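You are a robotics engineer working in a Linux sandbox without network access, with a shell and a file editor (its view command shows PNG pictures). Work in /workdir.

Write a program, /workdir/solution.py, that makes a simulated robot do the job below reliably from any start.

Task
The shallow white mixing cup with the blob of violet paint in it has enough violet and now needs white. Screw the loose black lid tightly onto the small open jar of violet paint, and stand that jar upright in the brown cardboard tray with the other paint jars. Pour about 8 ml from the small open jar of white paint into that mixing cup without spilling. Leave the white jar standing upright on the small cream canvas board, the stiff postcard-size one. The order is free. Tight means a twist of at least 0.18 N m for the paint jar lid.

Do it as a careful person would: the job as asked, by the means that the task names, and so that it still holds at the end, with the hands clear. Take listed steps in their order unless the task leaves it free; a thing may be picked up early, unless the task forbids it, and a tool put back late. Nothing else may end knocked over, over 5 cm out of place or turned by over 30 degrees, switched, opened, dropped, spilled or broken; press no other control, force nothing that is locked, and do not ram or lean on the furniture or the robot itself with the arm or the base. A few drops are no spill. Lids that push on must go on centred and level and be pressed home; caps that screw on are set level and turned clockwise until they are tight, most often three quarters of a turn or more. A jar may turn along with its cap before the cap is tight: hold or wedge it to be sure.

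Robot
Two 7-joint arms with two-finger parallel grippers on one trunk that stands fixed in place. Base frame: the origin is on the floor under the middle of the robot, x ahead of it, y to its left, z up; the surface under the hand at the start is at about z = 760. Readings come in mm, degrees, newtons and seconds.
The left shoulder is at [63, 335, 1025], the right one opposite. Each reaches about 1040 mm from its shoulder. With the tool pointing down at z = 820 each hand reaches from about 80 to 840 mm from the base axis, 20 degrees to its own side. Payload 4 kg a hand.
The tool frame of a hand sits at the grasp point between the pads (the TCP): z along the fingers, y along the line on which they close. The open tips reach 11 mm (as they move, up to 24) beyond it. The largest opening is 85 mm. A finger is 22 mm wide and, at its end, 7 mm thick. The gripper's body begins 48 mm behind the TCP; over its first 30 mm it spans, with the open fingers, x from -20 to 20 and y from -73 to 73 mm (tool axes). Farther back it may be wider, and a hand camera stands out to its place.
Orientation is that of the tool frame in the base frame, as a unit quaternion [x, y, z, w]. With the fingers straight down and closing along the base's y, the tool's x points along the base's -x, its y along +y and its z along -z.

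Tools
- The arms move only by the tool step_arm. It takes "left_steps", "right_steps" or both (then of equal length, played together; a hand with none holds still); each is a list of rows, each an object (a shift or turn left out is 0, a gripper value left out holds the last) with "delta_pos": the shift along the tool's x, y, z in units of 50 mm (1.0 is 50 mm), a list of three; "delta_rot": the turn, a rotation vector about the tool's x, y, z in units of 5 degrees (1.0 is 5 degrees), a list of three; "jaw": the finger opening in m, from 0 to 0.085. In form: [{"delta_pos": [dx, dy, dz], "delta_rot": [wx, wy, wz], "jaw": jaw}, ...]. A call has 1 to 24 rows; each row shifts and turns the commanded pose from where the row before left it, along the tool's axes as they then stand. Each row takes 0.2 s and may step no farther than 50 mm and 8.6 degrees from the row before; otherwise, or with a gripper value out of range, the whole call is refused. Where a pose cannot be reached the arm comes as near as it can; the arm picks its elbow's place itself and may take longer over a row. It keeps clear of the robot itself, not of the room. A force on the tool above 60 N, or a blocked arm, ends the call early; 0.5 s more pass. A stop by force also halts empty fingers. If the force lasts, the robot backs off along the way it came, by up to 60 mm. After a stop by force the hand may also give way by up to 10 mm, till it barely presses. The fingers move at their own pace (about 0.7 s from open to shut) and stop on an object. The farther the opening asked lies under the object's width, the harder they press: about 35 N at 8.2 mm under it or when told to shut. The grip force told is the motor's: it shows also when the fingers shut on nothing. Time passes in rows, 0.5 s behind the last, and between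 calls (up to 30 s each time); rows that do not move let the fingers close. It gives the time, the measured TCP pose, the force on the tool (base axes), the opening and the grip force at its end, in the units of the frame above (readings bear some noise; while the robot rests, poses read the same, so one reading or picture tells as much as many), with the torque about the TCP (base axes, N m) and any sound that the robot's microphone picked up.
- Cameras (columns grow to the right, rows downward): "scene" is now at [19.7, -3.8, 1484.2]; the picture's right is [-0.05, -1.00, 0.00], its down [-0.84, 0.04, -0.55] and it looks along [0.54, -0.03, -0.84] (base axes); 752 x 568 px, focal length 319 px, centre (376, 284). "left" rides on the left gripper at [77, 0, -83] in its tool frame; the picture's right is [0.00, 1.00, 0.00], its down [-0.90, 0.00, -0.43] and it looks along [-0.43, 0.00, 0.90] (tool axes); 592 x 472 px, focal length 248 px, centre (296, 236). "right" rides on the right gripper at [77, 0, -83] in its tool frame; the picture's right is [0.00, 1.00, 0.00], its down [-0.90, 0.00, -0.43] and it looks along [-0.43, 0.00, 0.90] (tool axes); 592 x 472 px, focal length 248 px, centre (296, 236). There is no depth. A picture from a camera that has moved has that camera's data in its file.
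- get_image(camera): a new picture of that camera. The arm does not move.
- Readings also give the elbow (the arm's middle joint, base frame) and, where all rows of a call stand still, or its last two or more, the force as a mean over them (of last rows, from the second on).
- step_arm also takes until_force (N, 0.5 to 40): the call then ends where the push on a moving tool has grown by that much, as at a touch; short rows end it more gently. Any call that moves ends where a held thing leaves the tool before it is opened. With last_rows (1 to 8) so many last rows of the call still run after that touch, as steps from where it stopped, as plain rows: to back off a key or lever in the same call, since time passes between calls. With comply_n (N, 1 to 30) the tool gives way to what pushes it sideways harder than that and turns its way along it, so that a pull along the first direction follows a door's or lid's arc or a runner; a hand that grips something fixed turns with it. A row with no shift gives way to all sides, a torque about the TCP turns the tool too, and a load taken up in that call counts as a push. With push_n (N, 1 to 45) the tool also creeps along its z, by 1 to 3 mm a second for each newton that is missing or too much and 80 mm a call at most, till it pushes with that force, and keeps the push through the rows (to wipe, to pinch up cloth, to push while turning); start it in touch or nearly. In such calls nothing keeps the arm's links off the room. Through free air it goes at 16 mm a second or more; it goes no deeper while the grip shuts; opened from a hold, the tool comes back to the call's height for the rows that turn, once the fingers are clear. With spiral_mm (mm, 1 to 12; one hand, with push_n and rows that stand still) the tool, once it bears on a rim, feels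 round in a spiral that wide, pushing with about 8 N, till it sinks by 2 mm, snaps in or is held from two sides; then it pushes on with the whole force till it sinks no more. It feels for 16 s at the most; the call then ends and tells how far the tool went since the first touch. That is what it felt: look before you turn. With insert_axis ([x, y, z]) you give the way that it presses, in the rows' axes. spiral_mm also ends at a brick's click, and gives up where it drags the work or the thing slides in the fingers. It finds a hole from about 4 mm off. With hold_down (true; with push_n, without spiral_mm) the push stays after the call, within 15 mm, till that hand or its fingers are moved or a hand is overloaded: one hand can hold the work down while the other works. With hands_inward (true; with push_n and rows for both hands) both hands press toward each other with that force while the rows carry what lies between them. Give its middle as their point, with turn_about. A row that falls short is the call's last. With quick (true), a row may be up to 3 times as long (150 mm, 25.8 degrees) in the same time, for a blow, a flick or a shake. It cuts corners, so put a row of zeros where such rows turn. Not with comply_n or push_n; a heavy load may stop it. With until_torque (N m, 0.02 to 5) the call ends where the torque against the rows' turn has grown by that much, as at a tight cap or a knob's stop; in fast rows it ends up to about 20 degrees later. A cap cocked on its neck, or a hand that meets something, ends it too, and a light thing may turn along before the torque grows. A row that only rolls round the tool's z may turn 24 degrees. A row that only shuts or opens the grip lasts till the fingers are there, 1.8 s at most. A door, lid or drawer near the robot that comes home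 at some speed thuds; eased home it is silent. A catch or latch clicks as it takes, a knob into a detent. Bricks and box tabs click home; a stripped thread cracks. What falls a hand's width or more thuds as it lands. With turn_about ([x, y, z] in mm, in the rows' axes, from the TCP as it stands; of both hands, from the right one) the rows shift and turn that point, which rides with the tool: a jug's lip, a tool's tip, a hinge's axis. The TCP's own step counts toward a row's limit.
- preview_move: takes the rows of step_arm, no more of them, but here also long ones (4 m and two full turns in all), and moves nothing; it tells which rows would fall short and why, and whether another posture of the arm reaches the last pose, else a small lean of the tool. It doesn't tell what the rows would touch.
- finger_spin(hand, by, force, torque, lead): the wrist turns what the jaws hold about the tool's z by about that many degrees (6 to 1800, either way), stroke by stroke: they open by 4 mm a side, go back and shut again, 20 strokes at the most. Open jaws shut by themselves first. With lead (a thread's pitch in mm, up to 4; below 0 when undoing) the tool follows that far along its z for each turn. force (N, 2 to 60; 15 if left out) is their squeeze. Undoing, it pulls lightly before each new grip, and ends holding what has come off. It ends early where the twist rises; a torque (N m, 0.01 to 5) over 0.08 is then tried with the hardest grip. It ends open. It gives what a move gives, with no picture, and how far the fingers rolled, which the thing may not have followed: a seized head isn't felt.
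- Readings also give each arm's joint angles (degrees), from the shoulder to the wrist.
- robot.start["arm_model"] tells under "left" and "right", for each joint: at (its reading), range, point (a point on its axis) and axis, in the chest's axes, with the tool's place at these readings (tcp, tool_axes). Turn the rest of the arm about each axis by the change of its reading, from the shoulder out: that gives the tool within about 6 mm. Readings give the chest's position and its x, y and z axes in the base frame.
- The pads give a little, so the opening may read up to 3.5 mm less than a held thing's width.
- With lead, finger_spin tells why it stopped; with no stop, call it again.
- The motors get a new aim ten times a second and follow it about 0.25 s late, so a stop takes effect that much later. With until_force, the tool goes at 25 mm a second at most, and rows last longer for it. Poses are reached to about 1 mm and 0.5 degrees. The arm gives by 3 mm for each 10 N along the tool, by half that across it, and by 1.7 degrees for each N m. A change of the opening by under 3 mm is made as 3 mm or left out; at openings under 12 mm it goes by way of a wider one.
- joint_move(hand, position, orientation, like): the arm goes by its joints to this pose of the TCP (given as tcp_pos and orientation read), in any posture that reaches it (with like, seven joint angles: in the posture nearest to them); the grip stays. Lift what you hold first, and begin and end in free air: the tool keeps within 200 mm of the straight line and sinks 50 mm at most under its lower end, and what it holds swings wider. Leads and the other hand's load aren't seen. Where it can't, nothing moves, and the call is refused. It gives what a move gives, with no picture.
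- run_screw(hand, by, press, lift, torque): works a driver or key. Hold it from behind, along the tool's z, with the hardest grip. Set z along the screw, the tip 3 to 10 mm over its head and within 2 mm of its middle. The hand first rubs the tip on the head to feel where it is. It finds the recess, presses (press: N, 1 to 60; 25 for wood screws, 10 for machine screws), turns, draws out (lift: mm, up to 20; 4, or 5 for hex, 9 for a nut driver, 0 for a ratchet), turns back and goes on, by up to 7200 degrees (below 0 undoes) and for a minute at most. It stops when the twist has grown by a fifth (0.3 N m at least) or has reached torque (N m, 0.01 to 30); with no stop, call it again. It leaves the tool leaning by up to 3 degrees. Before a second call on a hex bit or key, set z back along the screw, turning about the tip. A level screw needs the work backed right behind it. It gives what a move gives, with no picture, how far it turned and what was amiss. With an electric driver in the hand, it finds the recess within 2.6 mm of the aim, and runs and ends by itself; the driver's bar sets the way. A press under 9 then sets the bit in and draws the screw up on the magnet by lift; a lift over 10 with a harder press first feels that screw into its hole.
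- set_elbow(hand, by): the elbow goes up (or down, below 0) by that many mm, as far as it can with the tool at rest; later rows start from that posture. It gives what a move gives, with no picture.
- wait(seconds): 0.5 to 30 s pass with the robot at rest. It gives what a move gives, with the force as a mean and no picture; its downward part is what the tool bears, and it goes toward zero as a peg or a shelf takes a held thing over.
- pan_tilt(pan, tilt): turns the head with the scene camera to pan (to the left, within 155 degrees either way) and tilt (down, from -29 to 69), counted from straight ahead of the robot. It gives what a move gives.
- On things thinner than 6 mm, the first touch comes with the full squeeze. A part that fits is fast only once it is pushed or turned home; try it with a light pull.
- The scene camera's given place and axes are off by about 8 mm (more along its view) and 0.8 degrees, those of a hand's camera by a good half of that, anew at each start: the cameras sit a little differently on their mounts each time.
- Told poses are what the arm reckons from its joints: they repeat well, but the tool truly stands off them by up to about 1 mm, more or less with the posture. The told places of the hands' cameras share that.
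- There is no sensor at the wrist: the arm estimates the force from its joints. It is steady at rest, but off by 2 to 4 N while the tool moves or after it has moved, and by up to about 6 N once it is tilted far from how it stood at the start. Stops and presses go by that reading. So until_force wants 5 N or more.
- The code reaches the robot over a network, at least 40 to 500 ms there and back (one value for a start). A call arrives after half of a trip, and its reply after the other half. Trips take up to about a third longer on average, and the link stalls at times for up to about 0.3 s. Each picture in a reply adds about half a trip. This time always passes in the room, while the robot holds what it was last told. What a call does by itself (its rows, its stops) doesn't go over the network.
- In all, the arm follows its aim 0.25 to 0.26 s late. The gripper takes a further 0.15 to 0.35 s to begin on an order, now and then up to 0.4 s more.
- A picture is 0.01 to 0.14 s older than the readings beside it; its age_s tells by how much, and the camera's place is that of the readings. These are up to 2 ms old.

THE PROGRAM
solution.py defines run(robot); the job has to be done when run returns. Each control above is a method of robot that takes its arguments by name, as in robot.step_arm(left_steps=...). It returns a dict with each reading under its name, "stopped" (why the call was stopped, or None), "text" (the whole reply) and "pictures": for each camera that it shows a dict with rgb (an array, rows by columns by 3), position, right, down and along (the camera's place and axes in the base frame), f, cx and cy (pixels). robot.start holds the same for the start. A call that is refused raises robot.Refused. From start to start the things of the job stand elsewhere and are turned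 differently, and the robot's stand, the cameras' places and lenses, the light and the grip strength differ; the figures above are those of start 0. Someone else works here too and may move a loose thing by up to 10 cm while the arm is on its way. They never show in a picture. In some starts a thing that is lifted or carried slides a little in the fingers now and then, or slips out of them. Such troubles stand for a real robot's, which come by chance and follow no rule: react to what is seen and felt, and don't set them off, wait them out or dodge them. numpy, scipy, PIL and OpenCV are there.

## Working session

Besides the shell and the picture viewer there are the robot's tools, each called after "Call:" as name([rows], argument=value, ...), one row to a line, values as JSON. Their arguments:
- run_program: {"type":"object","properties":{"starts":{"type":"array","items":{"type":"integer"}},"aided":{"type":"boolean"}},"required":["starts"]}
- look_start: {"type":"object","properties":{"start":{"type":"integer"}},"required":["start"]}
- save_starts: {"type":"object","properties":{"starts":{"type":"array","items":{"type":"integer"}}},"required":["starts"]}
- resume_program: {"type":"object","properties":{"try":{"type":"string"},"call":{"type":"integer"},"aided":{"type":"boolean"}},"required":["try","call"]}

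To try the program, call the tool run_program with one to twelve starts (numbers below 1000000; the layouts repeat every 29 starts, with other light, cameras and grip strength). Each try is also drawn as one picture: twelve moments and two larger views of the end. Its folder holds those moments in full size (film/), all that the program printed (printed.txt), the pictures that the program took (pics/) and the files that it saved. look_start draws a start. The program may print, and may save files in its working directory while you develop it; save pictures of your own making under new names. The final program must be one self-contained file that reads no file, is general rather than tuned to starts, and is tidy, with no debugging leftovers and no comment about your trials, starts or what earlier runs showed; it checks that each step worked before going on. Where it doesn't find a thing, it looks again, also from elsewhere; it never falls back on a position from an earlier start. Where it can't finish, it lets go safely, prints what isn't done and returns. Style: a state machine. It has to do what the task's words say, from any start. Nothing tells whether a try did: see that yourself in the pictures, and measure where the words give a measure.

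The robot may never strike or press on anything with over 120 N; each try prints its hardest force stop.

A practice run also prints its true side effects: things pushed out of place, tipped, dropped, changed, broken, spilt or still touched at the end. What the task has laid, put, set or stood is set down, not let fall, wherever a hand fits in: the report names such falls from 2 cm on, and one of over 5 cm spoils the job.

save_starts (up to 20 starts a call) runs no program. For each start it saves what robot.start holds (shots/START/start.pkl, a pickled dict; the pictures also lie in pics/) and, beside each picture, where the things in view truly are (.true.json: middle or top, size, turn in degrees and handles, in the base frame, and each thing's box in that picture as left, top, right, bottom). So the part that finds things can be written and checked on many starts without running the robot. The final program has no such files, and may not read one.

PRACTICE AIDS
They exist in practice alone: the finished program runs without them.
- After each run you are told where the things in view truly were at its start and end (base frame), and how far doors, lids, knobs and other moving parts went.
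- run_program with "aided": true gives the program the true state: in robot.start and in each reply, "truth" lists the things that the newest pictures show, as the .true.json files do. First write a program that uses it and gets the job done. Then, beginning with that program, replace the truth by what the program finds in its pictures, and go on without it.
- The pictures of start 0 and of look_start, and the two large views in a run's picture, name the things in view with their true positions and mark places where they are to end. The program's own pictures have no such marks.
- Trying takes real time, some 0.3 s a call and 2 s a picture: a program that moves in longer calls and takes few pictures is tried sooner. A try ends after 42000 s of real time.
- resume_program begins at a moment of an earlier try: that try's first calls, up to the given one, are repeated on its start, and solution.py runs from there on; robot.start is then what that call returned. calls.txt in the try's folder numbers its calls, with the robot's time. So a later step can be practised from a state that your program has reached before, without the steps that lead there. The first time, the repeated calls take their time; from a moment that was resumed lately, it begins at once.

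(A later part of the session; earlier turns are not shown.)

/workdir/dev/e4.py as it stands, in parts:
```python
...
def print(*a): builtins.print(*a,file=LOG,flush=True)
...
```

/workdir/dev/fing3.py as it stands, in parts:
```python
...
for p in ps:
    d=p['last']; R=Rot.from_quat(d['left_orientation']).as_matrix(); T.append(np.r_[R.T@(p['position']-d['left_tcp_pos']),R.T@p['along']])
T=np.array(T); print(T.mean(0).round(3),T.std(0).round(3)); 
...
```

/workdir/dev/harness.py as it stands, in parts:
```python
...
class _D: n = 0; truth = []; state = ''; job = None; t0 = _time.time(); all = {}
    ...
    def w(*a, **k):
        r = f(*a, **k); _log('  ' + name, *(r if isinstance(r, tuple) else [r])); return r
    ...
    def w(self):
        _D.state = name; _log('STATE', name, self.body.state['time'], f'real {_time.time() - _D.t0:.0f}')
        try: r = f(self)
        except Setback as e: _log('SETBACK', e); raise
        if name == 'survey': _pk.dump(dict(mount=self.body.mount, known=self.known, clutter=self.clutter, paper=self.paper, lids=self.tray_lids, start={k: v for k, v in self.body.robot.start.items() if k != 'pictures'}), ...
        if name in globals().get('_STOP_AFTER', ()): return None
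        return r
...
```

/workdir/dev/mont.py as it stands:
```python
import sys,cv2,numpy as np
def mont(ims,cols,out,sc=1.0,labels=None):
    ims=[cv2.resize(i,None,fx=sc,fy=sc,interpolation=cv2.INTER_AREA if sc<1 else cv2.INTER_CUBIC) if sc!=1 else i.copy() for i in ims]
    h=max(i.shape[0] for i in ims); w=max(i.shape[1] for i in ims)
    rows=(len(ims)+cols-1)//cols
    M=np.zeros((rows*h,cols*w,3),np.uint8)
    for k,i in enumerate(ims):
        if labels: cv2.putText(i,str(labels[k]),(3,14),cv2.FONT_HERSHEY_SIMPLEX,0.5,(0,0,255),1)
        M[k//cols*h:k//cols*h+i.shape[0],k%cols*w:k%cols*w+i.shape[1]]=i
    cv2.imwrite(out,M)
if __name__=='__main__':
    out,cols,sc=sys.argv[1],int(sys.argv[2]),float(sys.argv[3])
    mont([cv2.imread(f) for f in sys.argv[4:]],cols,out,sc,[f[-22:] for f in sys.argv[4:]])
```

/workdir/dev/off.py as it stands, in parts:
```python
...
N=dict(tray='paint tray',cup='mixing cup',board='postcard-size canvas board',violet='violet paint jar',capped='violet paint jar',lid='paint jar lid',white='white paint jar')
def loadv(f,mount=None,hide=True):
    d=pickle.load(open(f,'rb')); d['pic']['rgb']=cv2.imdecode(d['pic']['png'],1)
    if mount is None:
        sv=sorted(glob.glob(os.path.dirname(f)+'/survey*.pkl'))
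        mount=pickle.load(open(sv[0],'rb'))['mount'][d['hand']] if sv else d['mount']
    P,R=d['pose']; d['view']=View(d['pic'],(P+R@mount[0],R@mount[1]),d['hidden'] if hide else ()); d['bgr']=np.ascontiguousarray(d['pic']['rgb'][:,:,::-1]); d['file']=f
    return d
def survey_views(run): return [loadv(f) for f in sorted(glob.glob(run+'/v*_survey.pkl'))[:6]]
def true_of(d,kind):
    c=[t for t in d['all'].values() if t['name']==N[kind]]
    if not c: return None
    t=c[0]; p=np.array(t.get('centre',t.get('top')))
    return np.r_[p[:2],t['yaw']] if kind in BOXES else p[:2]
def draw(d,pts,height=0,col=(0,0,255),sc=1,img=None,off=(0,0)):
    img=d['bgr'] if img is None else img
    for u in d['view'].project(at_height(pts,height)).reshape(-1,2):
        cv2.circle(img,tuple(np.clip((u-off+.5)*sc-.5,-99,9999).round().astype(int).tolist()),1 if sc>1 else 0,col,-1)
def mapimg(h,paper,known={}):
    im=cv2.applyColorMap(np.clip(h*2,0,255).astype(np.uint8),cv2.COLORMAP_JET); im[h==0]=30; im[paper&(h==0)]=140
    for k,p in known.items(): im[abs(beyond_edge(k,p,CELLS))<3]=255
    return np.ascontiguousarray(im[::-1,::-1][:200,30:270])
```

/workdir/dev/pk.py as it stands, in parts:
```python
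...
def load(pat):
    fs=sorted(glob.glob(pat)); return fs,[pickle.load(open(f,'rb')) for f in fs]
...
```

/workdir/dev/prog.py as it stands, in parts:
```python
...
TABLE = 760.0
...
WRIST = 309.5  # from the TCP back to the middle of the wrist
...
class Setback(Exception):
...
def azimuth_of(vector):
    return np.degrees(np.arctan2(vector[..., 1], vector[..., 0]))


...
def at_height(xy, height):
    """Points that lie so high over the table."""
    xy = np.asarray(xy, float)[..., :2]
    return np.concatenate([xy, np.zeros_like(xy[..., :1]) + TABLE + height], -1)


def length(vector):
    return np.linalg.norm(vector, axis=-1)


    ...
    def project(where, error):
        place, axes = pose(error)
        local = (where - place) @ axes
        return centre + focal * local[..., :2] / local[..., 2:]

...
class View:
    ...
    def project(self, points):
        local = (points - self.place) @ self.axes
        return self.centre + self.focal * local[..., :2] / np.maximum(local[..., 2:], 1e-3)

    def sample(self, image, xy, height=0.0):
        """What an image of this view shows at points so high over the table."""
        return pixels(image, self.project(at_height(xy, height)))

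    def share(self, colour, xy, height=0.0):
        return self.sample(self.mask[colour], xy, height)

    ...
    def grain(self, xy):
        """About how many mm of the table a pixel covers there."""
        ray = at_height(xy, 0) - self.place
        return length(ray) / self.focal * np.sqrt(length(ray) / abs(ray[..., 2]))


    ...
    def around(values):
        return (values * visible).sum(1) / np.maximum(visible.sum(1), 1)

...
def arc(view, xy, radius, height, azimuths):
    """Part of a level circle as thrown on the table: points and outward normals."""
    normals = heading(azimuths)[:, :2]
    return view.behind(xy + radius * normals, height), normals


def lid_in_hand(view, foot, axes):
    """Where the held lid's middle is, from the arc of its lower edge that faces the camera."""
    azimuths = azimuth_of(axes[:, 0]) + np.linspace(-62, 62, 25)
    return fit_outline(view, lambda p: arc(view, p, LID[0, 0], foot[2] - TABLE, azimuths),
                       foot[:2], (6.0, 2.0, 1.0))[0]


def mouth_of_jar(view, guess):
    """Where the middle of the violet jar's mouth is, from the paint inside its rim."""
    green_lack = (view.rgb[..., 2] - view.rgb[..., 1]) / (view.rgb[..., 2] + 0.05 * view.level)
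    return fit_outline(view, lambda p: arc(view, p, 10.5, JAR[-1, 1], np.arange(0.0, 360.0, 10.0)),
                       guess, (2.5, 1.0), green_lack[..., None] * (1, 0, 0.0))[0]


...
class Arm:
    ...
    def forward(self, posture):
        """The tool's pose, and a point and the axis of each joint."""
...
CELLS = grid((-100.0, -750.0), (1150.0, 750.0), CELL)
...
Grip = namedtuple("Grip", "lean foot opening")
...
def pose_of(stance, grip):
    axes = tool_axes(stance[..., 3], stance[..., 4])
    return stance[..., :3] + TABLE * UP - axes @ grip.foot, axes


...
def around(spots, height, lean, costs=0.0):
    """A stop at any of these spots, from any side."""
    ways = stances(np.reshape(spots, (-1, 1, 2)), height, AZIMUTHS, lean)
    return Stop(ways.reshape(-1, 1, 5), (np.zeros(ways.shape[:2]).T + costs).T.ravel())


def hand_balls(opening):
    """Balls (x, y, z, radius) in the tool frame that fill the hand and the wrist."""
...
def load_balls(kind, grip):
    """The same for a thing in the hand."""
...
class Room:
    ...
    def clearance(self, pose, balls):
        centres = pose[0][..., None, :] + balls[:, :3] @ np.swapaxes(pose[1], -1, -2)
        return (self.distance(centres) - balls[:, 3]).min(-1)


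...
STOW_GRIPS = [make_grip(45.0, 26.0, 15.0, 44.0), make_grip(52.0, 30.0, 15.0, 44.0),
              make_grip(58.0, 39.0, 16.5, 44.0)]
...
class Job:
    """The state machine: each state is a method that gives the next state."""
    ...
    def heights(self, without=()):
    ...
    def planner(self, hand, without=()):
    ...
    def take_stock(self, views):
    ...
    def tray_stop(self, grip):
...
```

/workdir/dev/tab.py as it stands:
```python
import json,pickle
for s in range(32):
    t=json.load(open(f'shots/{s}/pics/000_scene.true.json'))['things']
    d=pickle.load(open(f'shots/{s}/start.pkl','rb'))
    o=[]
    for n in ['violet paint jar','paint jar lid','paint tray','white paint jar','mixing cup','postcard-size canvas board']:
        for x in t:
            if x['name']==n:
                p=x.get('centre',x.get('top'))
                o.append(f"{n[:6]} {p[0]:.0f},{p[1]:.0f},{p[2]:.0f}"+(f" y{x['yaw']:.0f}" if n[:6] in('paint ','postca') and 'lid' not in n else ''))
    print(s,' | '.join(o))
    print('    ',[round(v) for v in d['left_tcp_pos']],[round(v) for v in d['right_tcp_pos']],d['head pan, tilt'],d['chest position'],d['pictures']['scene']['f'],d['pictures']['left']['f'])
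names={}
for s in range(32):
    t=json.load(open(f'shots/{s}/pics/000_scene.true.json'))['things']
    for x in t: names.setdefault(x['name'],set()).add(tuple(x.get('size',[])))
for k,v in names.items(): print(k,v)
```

```bash
cd /workdir && for s in 9 18 0; do awk '/STATE seat_lid/,/STATE screw_lid/' runs/009_start$s/log.txt | grep "until_force\|lid_in\|mouth" | cut -c1-95; awk '/STATE screw_lid/,/STATE (recover|take_capped)/' runs/009_start$s/log.txt | grep "wait" | head -8 | cut -c1-85|tail -3; done;  awk '/STATE screw_lid/,/STATE (recover|take_capped)/' runs/009_start18/log.txt | grep -A2 "until_torque" | grep -v "^--" | sed 's/ q \[[-0-9, ]*\]//; s/{[^}]*}//; s/ F \[[^]]*\]//' | cut -c1-130 | tail -21
```

```text
  lid_in_hand [497.4, -116.6]
  mouth_of_jar [499.4, -120.0]
   . 163.2 step_ l 8 {'until_force': 5.0} [499.7, -120.6, 37.9, 16.8, 0.1] w 29.2 26.3 F [1.6, 
   . 171.6 step_ l 9 {'until_force': 5.0} [498.9, -119.7, 37.8, 17.1, 0.0] w 29.2 26.3 F [2.4, 
   . 176.0 step_ l 8 {'until_force': 5.0} [500.4, -119.7, 37.8, 16.8, -0.0] w 29.2 25.6 F [2.0,
   . 183.9 step_ l 9 {'until_force': 5.0} [498.5, -120.6, 37.7, 16.9, -0.0] w 29.2 26.0 F [2.3,
   . 192.2 step_ l 9 {'until_force': 5.0} [499.9, -119.2, 37.8, 16.8, -0.0] w 29.2 26.3 F [1.7,
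   . 198.0 step_ l 8 {'until_force': 5.0} [499.6, -122.0, 37.7, 16.9, 0.2] w 29.2 26.3 F [0.7, 
   . 203.7 step_ l 8 {'until_force': 5.0} [501.4, -121.3, 37.7, 16.9, 0.1] w 29.2 26.0 F [2.1, 
   . 210.7 step_ l 8 {'until_force': 5.0} [497.9, -119.2, 37.7, 17.1, -0.1] w 29.2 25.9 F [0.6,
   . 214.9 step_ l 8 {'until_force': 5.0} [499.3, -118.7, 37.9, 17.0, -0.0] w 29.2 25.6 F [1.5,
   . 223.7 step_ l 8 {'until_force': 5.0} [500.4, -121.7, 32.3, 17.0, 0.0] w 29.2 25.7 F [1.6, 
   . 303.1 wait l 0 {'seconds': 0.5} [501.1, -121.5, 34.5, -46.9, -0.2] w 28.9 25.4 F
   . 317.8 wait l 0 {'seconds': 0.5} [501.1, -121.6, 34.7, -46.2, -0.3] w 29.2 25.7 F
   . 327.6 wait l 0 {'seconds': 0.5} [500.6, -122.4, 34.8, 7.8, 0.1] w 28.9 25.9 F [2
  lid_in_hand [520.0, 97.9]
  mouth_of_jar [522.1, 99.4]
   . 116.8 step_ l 8 {'until_force': 5.0} [522.0, 99.6, 39.9, 122.1, 0.1] w 29.1 24.7 F [-0.1, 
   . 123.0 step_ l 9 {'until_force': 5.0} [522.7, 98.5, 40.0, 122.0, 0.3] w 29.1 24.5 F [-2.0, 
   . 129.1 step_ l 9 {'until_force': 5.0} [521.4, 98.6, 39.9, 122.0, 0.1] w 29.1 24.6 F [-2.0, 
   . 132.1 step_ l 8 {'until_force': 5.0} [523.8, 99.4, 40.0, 122.0, 0.1] w 29.1 24.6 F [-1.5, 
   . 136.0 step_ l 8 {'until_force': 5.0} [522.8, 100.3, 39.6, 121.8, -0.0] w 29.1 25.3 F [-1.2
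   . 140.8 step_ l 8 {'until_force': 5.0} [521.6, 100.9, 34.7, 121.8, -0.4] w 29.1 24.5 F [0.5,
   . 209.6 wait l 0 {'seconds': 0.5} [521.2, 100.9, 35.0, 58.0, -0.0] w 28.9 24.9 F [
   . 220.9 wait l 0 {'seconds': 0.5} [522.0, 101.1, 34.8, 58.4, 0.2] w 29.1 24.9 F [0
   . 231.1 wait l 0 {'seconds': 0.5} [522.3, 100.1, 35.0, 95.2, -0.2] w 28.9 24.8 F [
  lid_in_hand [536.7, -98.8]
  mouth_of_jar [542.4, -98.2]
   . 136.0 step_ l 9 {'until_force': 5.0} [542.4, -98.5, 37.6, 16.7, -0.0] w 28.7 34.8 F [0.7, 
   . 140.5 step_ l 8 {'until_force': 5.0} [542.6, -96.6, 37.7, 17.1, -0.0] w 28.7 34.4 F [1.2, 
   . 147.0 step_ l 8 {'until_force': 5.0} [542.1, -98.1, 37.6, 17.1, -0.0] w 28.7 34.7 F [1.2, 
   . 153.8 step_ l 9 {'until_force': 5.0} [543.5, -97.7, 37.3, 16.9, 0.0] w 28.7 35.0 F [0.5, 1
   . 160.1 step_ l 9 {'until_force': 5.0} [541.5, -98.8, 32.0, 16.9, 0.0] w 28.7 34.9 F [0.8, 0
   . 236.1 wait l 0 {'seconds': 0.5} [542.4, -98.6, 34.2, -47.0, 0.6] w 29.0 35.0 F [
   . 250.0 wait l 0 {'seconds': 0.5} [542.1, -98.6, 34.5, -46.3, 0.3] w 29.0 34.9 F [
   . 260.6 wait l 0 {'seconds': 0.5} [541.8, -99.6, 34.9, 9.6, 0.1] w 28.7 34.7 F [0.
   . 230.0 step_ l 16  [522.2, 99.9, 35.0, 95.1, -0.1] w 28.9 24.7 Tz 0.06 -0.12 stopped in row 9 (left hand): the torque grew by 
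   . 231.1 wait l 0  [522.3, 100.1, 35.0, 95.2, -0.2] w 28.9 24.8 Tz 0.07 -0.11
   . 232.4 step_ l 2  [522.3, 100.1, 35.0, 95.2, -0.2] w 38.0 0.1 Tz 0.21 -0.09
   . 239.4 step_ l 16  [522.4, 101.5, 35.0, 112.2, 0.2] w 28.9 24.9 Tz 0.18 -0.33 stopped in row 4 (left hand): the torque grew by
   . 240.4 wait l 0  [522.6, 101.5, 35.0, 112.2, 0.2] w 28.9 24.7 Tz 0.17 -0.28
   . 241.8 step_ l 2  [522.6, 101.6, 35.0, 111.6, 0.2] w 38.0 0.0 Tz 0.12 -0.19
   . 252.1 step_ l 16  [523.4, 98.6, 35.7, 73.9, -0.4] w 28.9 24.7 Tz 0.19 -0.49 stopped in row 13 (left hand): the torque grew by
   . 253.1 wait l 0  [523.4, 98.7, 35.7, 74.0, -0.2] w 28.9 25.2 Tz 0.15 -0.45
   . 254.5 step_ l 2  [523.4, 98.6, 35.7, 74.0, -0.4] w 38.0 0.1 Tz 0.06 -0.38
   . 262.6 step_ l 16  [521.3, 100.3, 35.7, 117.6, -0.1] w 29.1 25.1 Tz -0.05 0.19 stopped in row 3 (left hand): the torque grew b
   . 263.7 wait l 0  [521.3, 100.1, 35.7, 117.3, -0.2] w 29.1 24.3 Tz -0.03 0.2
   . 265.1 step_ l 2  [521.7, 99.7, 35.6, 117.9, -0.2] w 38.5 0.0 Tz 0.07 -0.21
   . 269.5 step_ l 16  [521.1, 101.4, 35.1, 117.2, 0.3] w 29.1 24.8 Tz -0.18 0.05 stopped in row 3 (left hand): the torque grew by
   . 270.5 wait l 0  [521.2, 101.4, 35.0, 117.3, 0.3] w 29.1 25.2 Tz -0.2 0.08
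   . 271.7 step_ l 2  [521.4, 101.2, 35.2, 117.5, 0.3] w 38.5 0.0 Tz 0.04 -0.27
   . 281.0 step_ l 16  [524.6, 97.5, 36.4, 58.6, 0.4] w 29.1 25.1 Tz 0.47 -0.41
   . 282.1 wait l 0  [524.5, 97.6, 36.4, 58.6, 0.4] w 29.1 24.7 Tz 0.45 -0.38
   . 284.4 step_ l 2  [526.2, 96.3, 37.0, 59.1, 0.4] w 38.0 0.1 Tz 0.03 -0.04
   . 295.5 step_ l 16  [529.9, 106.9, 37.5, 58.4, 1.8] w 0.0 17.5 Tz -0.11 -0.09 stopped in row 16 (left hand): the held thing lef
   . 296.6 wait l 0  [529.6, 106.9, 37.3, 58.5, 1.7] w 0.0 18.1 Tz -0.09 -0.12
   . 298.2 step_ l 2  [529.6, 106.9, 37.3, 58.5, 1.7] w 38.0 0.0 Tz -0.11 -0.01
```

```bash
cd /workdir && cat > dev/t_seat.py <<'E'
exec(open('dev/off.py').read())
ims=[]
for r in sys.argv[1:]:
  for f in sorted(glob.glob(r+'/v*_seat_lid.pkl'))[:1]:
    d=loadv(f,hide=False); v=d['view']; P,R=d['pose']; g=Grip(*d['grip']); foot=P+R@g.foot
    l=lid_in_hand(v,foot,R); m=mouth_of_jar(v,d['stance'][:2]); print(r,'foot',foot.round(1),'lid',l.round(1),'mouth',m.round(1),'true',true_of(d,'violet'),[t['centre'] for t in d['truth'] if t['name']==N['lid'] and t['centre'][2]>830])
    c=v.project(at_height(m,38)); off=np.round(c).astype(int)-(60,45); sc=5
    im=cv2.resize(d['bgr'][off[1]:off[1]+160,off[0]:off[0]+120],None,fx=sc,fy=sc,interpolation=cv2.INTER_CUBIC)
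    im=(255*(im/255)**0.6).astype(np.uint8)
    draw(d,arc(v,m,10.5,38,np.arange(0,360,10.))[0],0,(0,0,255),sc,im,off)
    draw(d,arc(v,l,14.5,foot[2]-TABLE,azimuth_of(R[:,0])+np.linspace(-62,62,25))[0],0,(0,255,0),sc,im,off)
    ims.append(im)
cv2.imwrite('/tmp/a.png',np.hstack(ims))
E
python3 dev/t_seat.py runs/009_start{9,18,0}
```

```text
runs/009_start9 foot [ 496.8 -117.3  856.5] lid [ 497.4 -116.6] mouth [ 499.4 -120. ] true [ 501. -121.] [[499.0, -119.0, 862.0]]
runs/009_start18 foot [521.6  95.9 856.5] lid [520.   97.9] mouth [522.   99.4] true [522. 101.] [[521.0, 99.0, 860.0]]
runs/009_start0 foot [539.8 -98.3 856.1] lid [536.7 -98.8] mouth [542.4 -98.3] true [542. -99.] [[535.0, -101.0, 862.0]]
```

View /tmp/a.png

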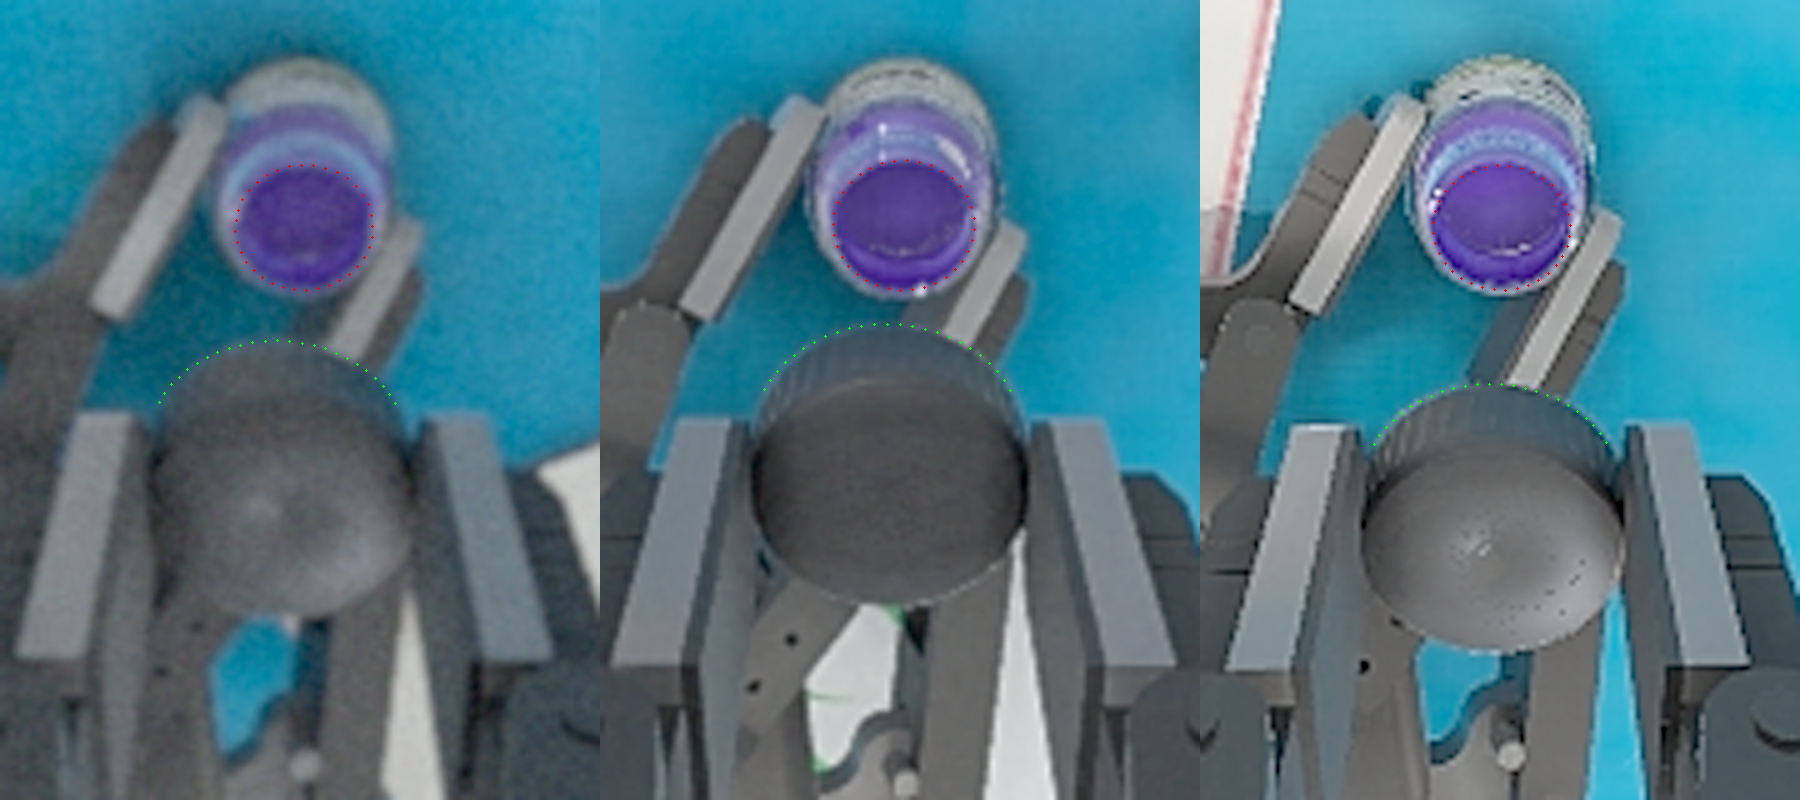

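```bash
cd /workdir && for s in 9 18 0; do echo == $s; grep "plan\|joint\|STATE" runs/009_start$s/log.txt | sed 's/ w [0-9].* q / q /' | cut -c1-170 | head -$([ $s = 0 ] && echo 38 || echo 10); done; python3 - <<'E'
import pickle,numpy as np
for s in range(0,29):
    d=pickle.load(open(f'/workdir/shots/{s}/start.pkl','rb'))
    if s<6: print(s,np.round(d['left_tcp_pos']),np.round(d['left_joint angles']),np.round(d['right_tcp_pos']),np.round(d['right_joint angles']))
print(d['arm_model']['left']['range'],d['arm_model']['right']['range'])
E
```

```text
== 9
STATE survey 0.0 real 0
  plan 0.0 None cost 0.06 [380.0, -500.0, 270.0, -165.0, 0.0] [270.0] [-28.0, 9.0, 0.0, 100.0, 0.0, 71.0, -137.0] 0.1s
   . 4.2 joint r 0  [379.7, -499.2, 269.6, 195.1, -0.3] q [-24, 9, 6, 100, -1, 71, -135]
  plan 0.0 None cost 2.71 [377.0, 200.0, 287.0, 180.0, 0.0] [287.0] [-36.0, 18.0, -75.0, 99.0, -162.0, -77.0, -43.0] 0.0s
   . 16.4 joint l 0  [376.6, 199.9, 286.5, 179.9, -0.3] q [-36, 17, -74, 99, -163, -76, -42]
  plan 0.0 None cost 1.04 [380.0, 500.0, 270.0, -135.0, 0.0] [270.0] [-82.0, 24.0, -75.0, 98.0, 24.0, 76.0, 137.0] 0.0s
   . 35.7 joint l 0  [380.2, 500.0, 270.3, 225.2, 0.1] q [-82, 24, -75, 98, 24, 76, 137]
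  plan 0.0 None cost 10.51 [377.0, -200.0, 287.0, -180.0, 0.0] [287.0] [-36.0, 18.0, -75.0, 99.0, -162.0, -77.0, -43.0] 0.0s
   . 45.4 joint r 0  [377.6, -199.8, 287.4, 180.0, 0.0] q [-36, 18, -75, 99, -162, -77, -42]
STATE hold_jar 54.4 real 60
== 18
STATE survey 0.0 real 0
  plan 0.0 None cost 0.17 [380.0, -500.0, 270.0, 120.0, 0.0] [270.0] [-68.0, 14.0, -50.0, 99.0, 11.0, 72.0, 136.0] 0.1s
   . 5.2 joint r 0  [380.4, -500.5, 269.9, 120.1, 0.1] q [-68, 14, -50, 99, 12, 72, 136]
  plan 0.0 None cost 2.73 [377.0, 200.0, 287.0, 180.0, 0.0] [287.0] [-36.0, 18.0, -75.0, 99.0, -162.0, -77.0, -43.0] 0.0s
   . 20.2 joint l 0  [376.5, 200.2, 287.3, 179.9, -0.1] q [-36, 17, -74, 99, -163, -76, -41]
  plan 0.0 None cost 1.05 [380.0, 500.0, 270.0, -135.0, 0.0] [270.0] [-82.0, 24.0, -75.0, 98.0, 24.0, 76.0, 137.0] 0.0s
   . 37.0 joint l 0  [380.2, 500.1, 269.6, 225.2, -0.0] q [-82, 23, -74, 98, 23, 76, 138]
  plan 0.0 None cost 6.45 [377.0, -200.0, 287.0, -180.0, 0.0] [287.0] [-36.0, 18.0, -75.0, 99.0, -162.0, -77.0, -43.0] 0.0s
   . 46.8 joint r 0  [377.1, -199.9, 287.3, 180.0, 0.2] q [-35, 17, -73, 99, -163, -77, -41]
STATE hold_jar 53.7 real 61
== 0
STATE survey 0.0 real 0
  plan 0.0 None cost 0.2 [380.0, -500.0, 270.0, 120.0, 0.0] [270.0] [-49.0, 10.0, -25.0, 99.0, 5.0, 71.0, 143.0] 0.1s
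   . 5.5 joint r 0  [380.4, -499.9, 270.5, 120.0, 0.1] q [-46, 10, -21, 99, 4, 71, 144]
  plan 0.0 None cost 10.74 [377.0, 200.0, 287.0, 180.0, 0.0] [287.0] [-36.0, 18.0, -75.0, 99.0, -162.0, -77.0, -43.0] 0.0s
   . 15.1 joint l 0  [376.9, 199.8, 287.5, 179.9, -0.1] q [-35, 17, -74, 99, -163, -76, -42]
  plan 0.0 None cost 1.05 [380.0, 500.0, 270.0, -135.0, 0.0] [270.0] [-82.0, 24.0, -75.0, 98.0, 24.0, 76.0, 137.0] 0.0s
   . 31.4 joint l 0  [379.5, 500.0, 270.1, 225.2, -0.0] q [-82, 23, -74, 99, 23, 76, 138]
  plan 0.0 None cost 10.64 [377.0, -200.0, 287.0, -180.0, 0.0] [287.0] [-36.0, 18.0, -75.0, 99.0, -162.0, -77.0, -43.0] 0.0s
   . 41.5 joint r 0  [376.8, -199.8, 286.6, 180.0, 0.1] q [-35, 17, -72, 99, -163, -76, -41]
STATE hold_jar 48.6 real 58
  plan 66.0 None NONE 0.0s
STATE shift_jar 48.6 real 58
  plan 45.0 violet cost 1.86 [643.6, -134.8, 0.0, 0.0, 45.0] [540.0, -100.0, 0.0, -15.0, 45.0] [161.5, 35.0] [-14.0, 48.0, -75.0, 116.0, -76.0, -69.0, 72.0] 0.9s
   . 64.5 joint r 0  [597.9, -134.6, 161.1, 0.1, 45.0] q [-13, 45, -71, 116, -77, -65, 71]
STATE hold_jar 88.1 real 97
  plan 66.0 None cost 0.67 [539.6, -100.3, 0.0, -15.0, 66.0] [168.3] [50.0, 38.0, -25.0, 124.0, -89.0, -80.0, 22.0] 0.0s
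   . 91.2 joint r 0  [480.6, -84.3, 168.1, -14.8, 66.0] q [49, 38, -26, 124, -88, -80, 22]
STATE take_lid 101.3 real 112
  plan 0.0 lid cost 2.36 [599.1, 239.9, 0.0, 0.0, 0.0] [538.2, -99.3, 96.0, 17.0, 0.0] [162.6, 145.0] [-15.0, 45.0, -50.0, 72.0, 34.0, 78.0, -33.0] 0.1s
   . 111.0 joint l 0  [599.0, 240.0, 162.6, -0.1, 0.0] q [-14, 44, -47, 72, 32, 77, -32]
STATE seat_lid 128.0 real 151
STATE screw_lid 160.1 real 197
STATE take_capped 268.9 real 360
  plan 0.0 None cost 1.02 [380.0, -500.0, 270.0, -150.0, 0.0] [270.0] [-82.0, 24.0, -75.0, 98.0, -156.0, -76.0, 32.0] 0.0s
   . 275.6 joint r 0  [380.0, -499.9, 269.7, 210.1, -0.0] q [-81, 24, -75, 98, -156, -76, 32]
  plan 45.0 capped NONE 0.1s
  plan 52.0 capped NONE 0.1s
  plan 58.0 capped NONE 0.0s
STATE recover 275.6 real 368
STATE survey 279.0 real 371
  plan 0.0 None cost 1.46 [417.0, 160.0, 257.0, 160.0, 0.0] [257.0] [77.0, 25.0, 75.0, 98.0, -25.0, 77.0, -157.0] 0.0s
   . 288.0 joint l 0  [416.6, 160.0, 256.9, 160.0, -0.0] q [76, 25, 74, 98, -25, 76, -157]
  plan 0.0 None cost 8.27 [380.0, 500.0, 270.0, 30.0, 0.0] [270.0] [13.0, 11.0, 50.0, 101.0, -9.0, 72.0, 9.0] 0.1s
   . 298.5 joint l 0  [380.0, 499.9, 270.4, 30.0, 0.2] q [13, 10, 49, 101, -8, 72, 8]
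  plan 0.0 None cost 1.45 [417.0, -160.0, 257.0, -160.0, 0.0] [257.0] [-23.0, 31.0, -75.0, 95.0, -149.0, -78.0, -37.0] 0.0s
   . 303.1 joint r 0  [417.2, -160.4, 257.0, 200.0, -0.1] q [-23, 32, -76, 95, -148, -78, -38]
STATE take_capped 310.2 real 419
  plan 0.0 None cost 1.13 [380.0, -500.0, 270.0, 105.0, 0.0] [270.0] [-82.0, 24.0, -75.0, 98.0, 24.0, 76.0, 107.0] 0.1s
0 [ 505.  377. 1050.] [  33.   27.   62.   84.  -24.   83. -151.] [ 448.  -98. 1035.] [ 10.  24. -31.  82.  12.  78. 138.]
1 [ 470.  273. 1057.] [-38.  34. -79.  86.  33.  87. 140.] [ 438. -140. 1122.] [  4.  18. -34.  74.  10.  91. 144.]
2 [ 418.  191. 1079.] [ -6.  13. -34.  88.   7.  81. 152.] [ 434. -154. 1116.] [ -4.  18. -41.  77.  12.  89. 144.]
3 [ 397.  232. 1105.] [-10.   7. -30.  89.   3.  85. 160.] [ 437. -144. 1063.] [  0.  19. -36.  84.  11.  80. 143.]
4 [ 423.  177. 1118.] [ -6.  14. -38.  80.   9.  89. 149.] [ 515. -173. 1045.] [ -7.  30. -44.  75.  21.  83. 144.]
5 [ 476.  261. 1028.] [-35.  35. -76.  88.  34.  83. 138.] [ 430. -162. 1117.] [ -2.  16. -36.  78.   9.  89. 147.]
[[-175.0, 175.0], [-126.0, 126.0], [-175.0, 175.0], [2.0, 145.0], [-175.0, 175.0], [-117.0, 117.0], [-175.0, 175.0]] [[-175.0, 175.0], [-126.0, 126.0], [-175.0, 175.0], [2.0, 145.0], [-175.0, 175.0], [-117.0, 117.0], [-175.0, 175.0]]
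```

```bash
cd /workdir && python3 dev/tab.py | tail -18 | cut -c1-150; cat > dev/fake.py <<'E'
"""offline Job from a logged survey"""
exec(open('/workdir/dev/off.py').read())
def fake_job(run,n=1,restock=False):
    s=pickle.load(open(f'{run}/survey{n}.pkl','rb'))
    class R: start=dict(s['start'],pictures=pickle.load(open('/workdir/shots/0/start.pkl','rb'))['pictures']); Refused=Exception
    j=Job(R); j.known=dict(s['known']); j.clutter=s['clutter']; j.paper=s['paper']; j.tray_lids=s['lids']
    if restock: j.take_stock([d['view'] for d in survey_views(run)])
    j.body.state=dict(j.body.state)
    return j
def put_arm(j,hand,q):
    q=np.array(q,float); (p,R),_,_=j.body.arms[hand].forward(np.radians(q))
    j.body.state.update({hand+'_joint angles':q,hand+'_tcp_pos':p,hand+'_orientation':Rotation.from_matrix(R).as_quat()})
E
cat > /tmp/t.py <<'E'
exec(open('/workdir/dev/fake.py').read())
j=fake_job('runs/009_start0'); put_arm(j,'right',[-81, 24, -75, 98, -156, -76, 32])
j.known.pop('violet'); j.known.pop('lid'); j.known['capped']=np.array([540,-100.])
pl=j.planner('left',['capped'])
for g in STOW_GRIPS:
    balls=np.vstack([hand_balls(g.opening),load_balls('capped',g)])
    for stop in (around(j.known['capped'],0.0,g.lean),j.tray_stop(g)):
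        pose=pose_of(stop.ways,g); c=pl.room.clearance(pose,balls).min(1); reach=length(pose[0]-WRIST*pose[1][...,2]-pl.arm.points[1])[:,0]
        ok=(c>1.8)&(reach<738)&(reach>259)
        print(g.lean,len(c),stop.costs[::24].round(1),[(int(w[0,3]),int(a),int(b)) for w,a,b in zip(stop.ways[ok],c[ok],reach[ok])])
cv2.imwrite('/tmp/a.png',cv2.resize(mapimg(j.heights(),j.paper,j.known),None,fx=4,fy=4,interpolation=0))
E
python3 /tmp/t.py
```

```text
desk fan vanes {()}
water jar {(68.0, 68.0, 88.0)}
round paintbrush {(180.0, 6.0, 6.0)}
wide bottle cap {(40.0, 40.0, 12.0)}
pen drawer {()}
black paint jar {(31.0, 31.0, 38.0)}
green paint jar {(31.0, 31.0, 38.0)}
wide flat paintbrush {(187.0, 9.0, 8.0)}
fine liner brush {(177.0, 5.0, 5.0)}
brush rest {(90.0, 22.0, 21.0)}
spare paint drawer {()}
water bottle cap {(28.0, 28.0, 13.0)}
small bottle cap {(20.0, 20.0, 14.0)}
blue paint jar {(31.0, 31.0, 38.0)}
sponge {()}
pen cap {(13.0, 11.0, 33.0)}
cap tub {(150.0, 105.0, 30.0)}
desk fan speed dial {()}
45.0 24 [0.] [(-135, 52, 694), (-120, 57, 637), (-105, 60, 577), (-90, 64, 519), (-75, 68, 468), (-60, 73, 432), (-45, 75, 416), (-30, 72, 424), (-15, 70, 453), (0, 66, 500), (15, 56, 556), (30, 36, 615), (45, 28, 674), (60, 20, 729)]
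45.0 72 [0.7 1.  1. ] []
52.0 24 [0.] [(-135, 50, 705), (-120, 57, 642), (-105, 62, 575), (-90, 66, 510), (-75, 74, 452), (-60, 73, 410), (-45, 75, 391), (-30, 72, 400), (-15, 75, 435), (0, 68, 488), (15, 59, 552), (30, 39, 618), (45, 24, 683)]
52.0 72 [0.7 1.  1. ] []
58.0 24 [0.] [(-135, 57, 715), (-120, 60, 647), (-105, 66, 575), (-90, 69, 505), (-75, 75, 441), (-60, 73, 394), (-45, 75, 373), (-30, 72, 383), (-15, 75, 422), (0, 71, 481), (15, 63, 550), (30, 38, 622), (45, 22, 692)]
58.0 72 [0.7 1.  1. ] []
```

View /tmp/a.png

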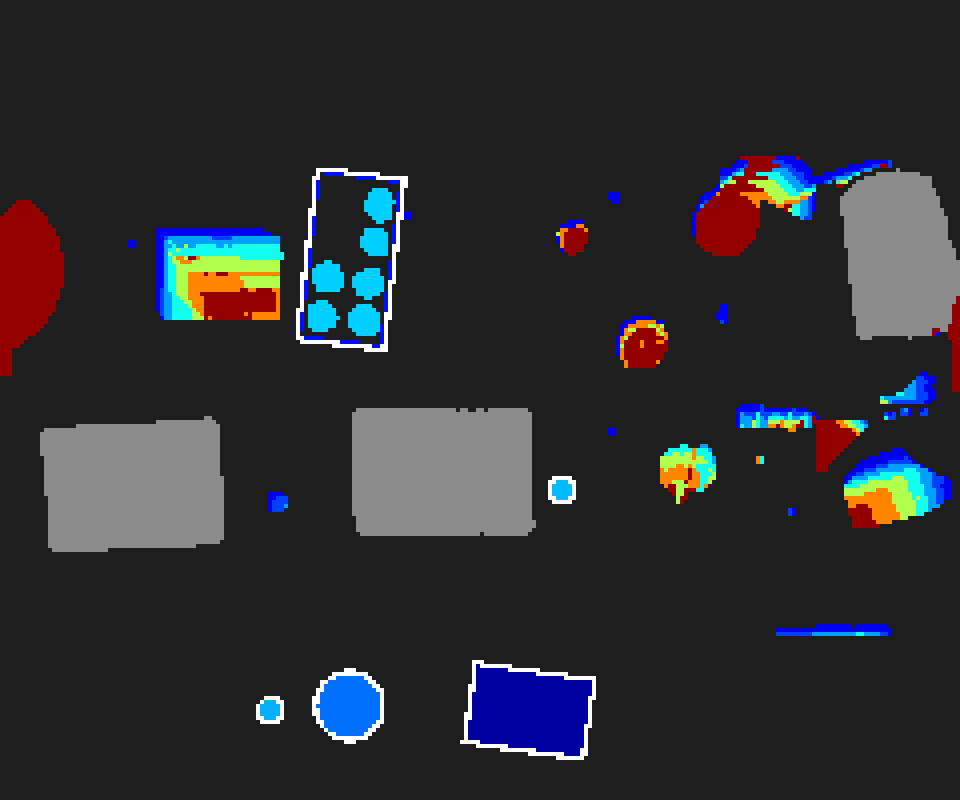

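```bash
cd /workdir && cat > /tmp/t.py <<'E'
exec(open('/workdir/dev/fake.py').read())
ims=[]
for run in ['runs/009_start0','runs/009_start9']:
    j=fake_job(run); views=[d['view'] for d in survey_views(run)]
    H=np.arange(0,140,6.); solid=j.clutter>0
    costs=[]
    for h in H:
        tones=np.array([cv2.GaussianBlur(v.tone,(0,0),1.0) for v in views]) if h==0 else tones
        t=np.array([v.sample(T,CELLS,h) for v,T in zip(views,tones)])
        t[...,3]-=np.array([0.16*np.log(v.level) for v in views])[:,None,None]
        w=np.array([(v.share('seen',CELLS,h)>0.99)/v.grain(CELLS)**2 for v in views])
        m=(t*w[...,None]).sum(0)/(w.sum(0)[...,None]+1e-9)
        dev=length(t-m); ww=w*(1-w/(w.sum(0)+1e-9))
        c=cv2.blur((dev*w).sum(0),(5,5))/(cv2.blur(ww.sum(0),(5,5))+1e-3)
        costs.append(c)
    costs=np.array(costs); costs[H[:,None,None]>j.clutter+12]=9
    best=costs.min(0); ok=costs<best*1.25+0.01
    top=(ok*H[:,None,None]).max(0); est=np.where(solid,np.clip(top+6,14,j.clutter),0)
    ims+=[mapimg(j.clutter,j.paper,j.known)[:140],mapimg(est,j.paper,j.known)[:140],mapimg(np.where(solid,best*600,0),j.paper,j.known)[:140]]
cv2.imwrite('/tmp/a.png',cv2.resize(np.vstack([np.hstack(ims[:3]),np.hstack(ims[3:])]),None,fx=2.5,fy=2.5,interpolation=0))
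ds=survey_views('runs/009_start0'); cv2.imwrite('/tmp/b.png',np.vstack([np.hstack([d['bgr'] for d in ds[:3]]),np.hstack([d['bgr'] for d in ds[3:]])]))
E
python3 /tmp/t.py
```

```text
(no output)
```

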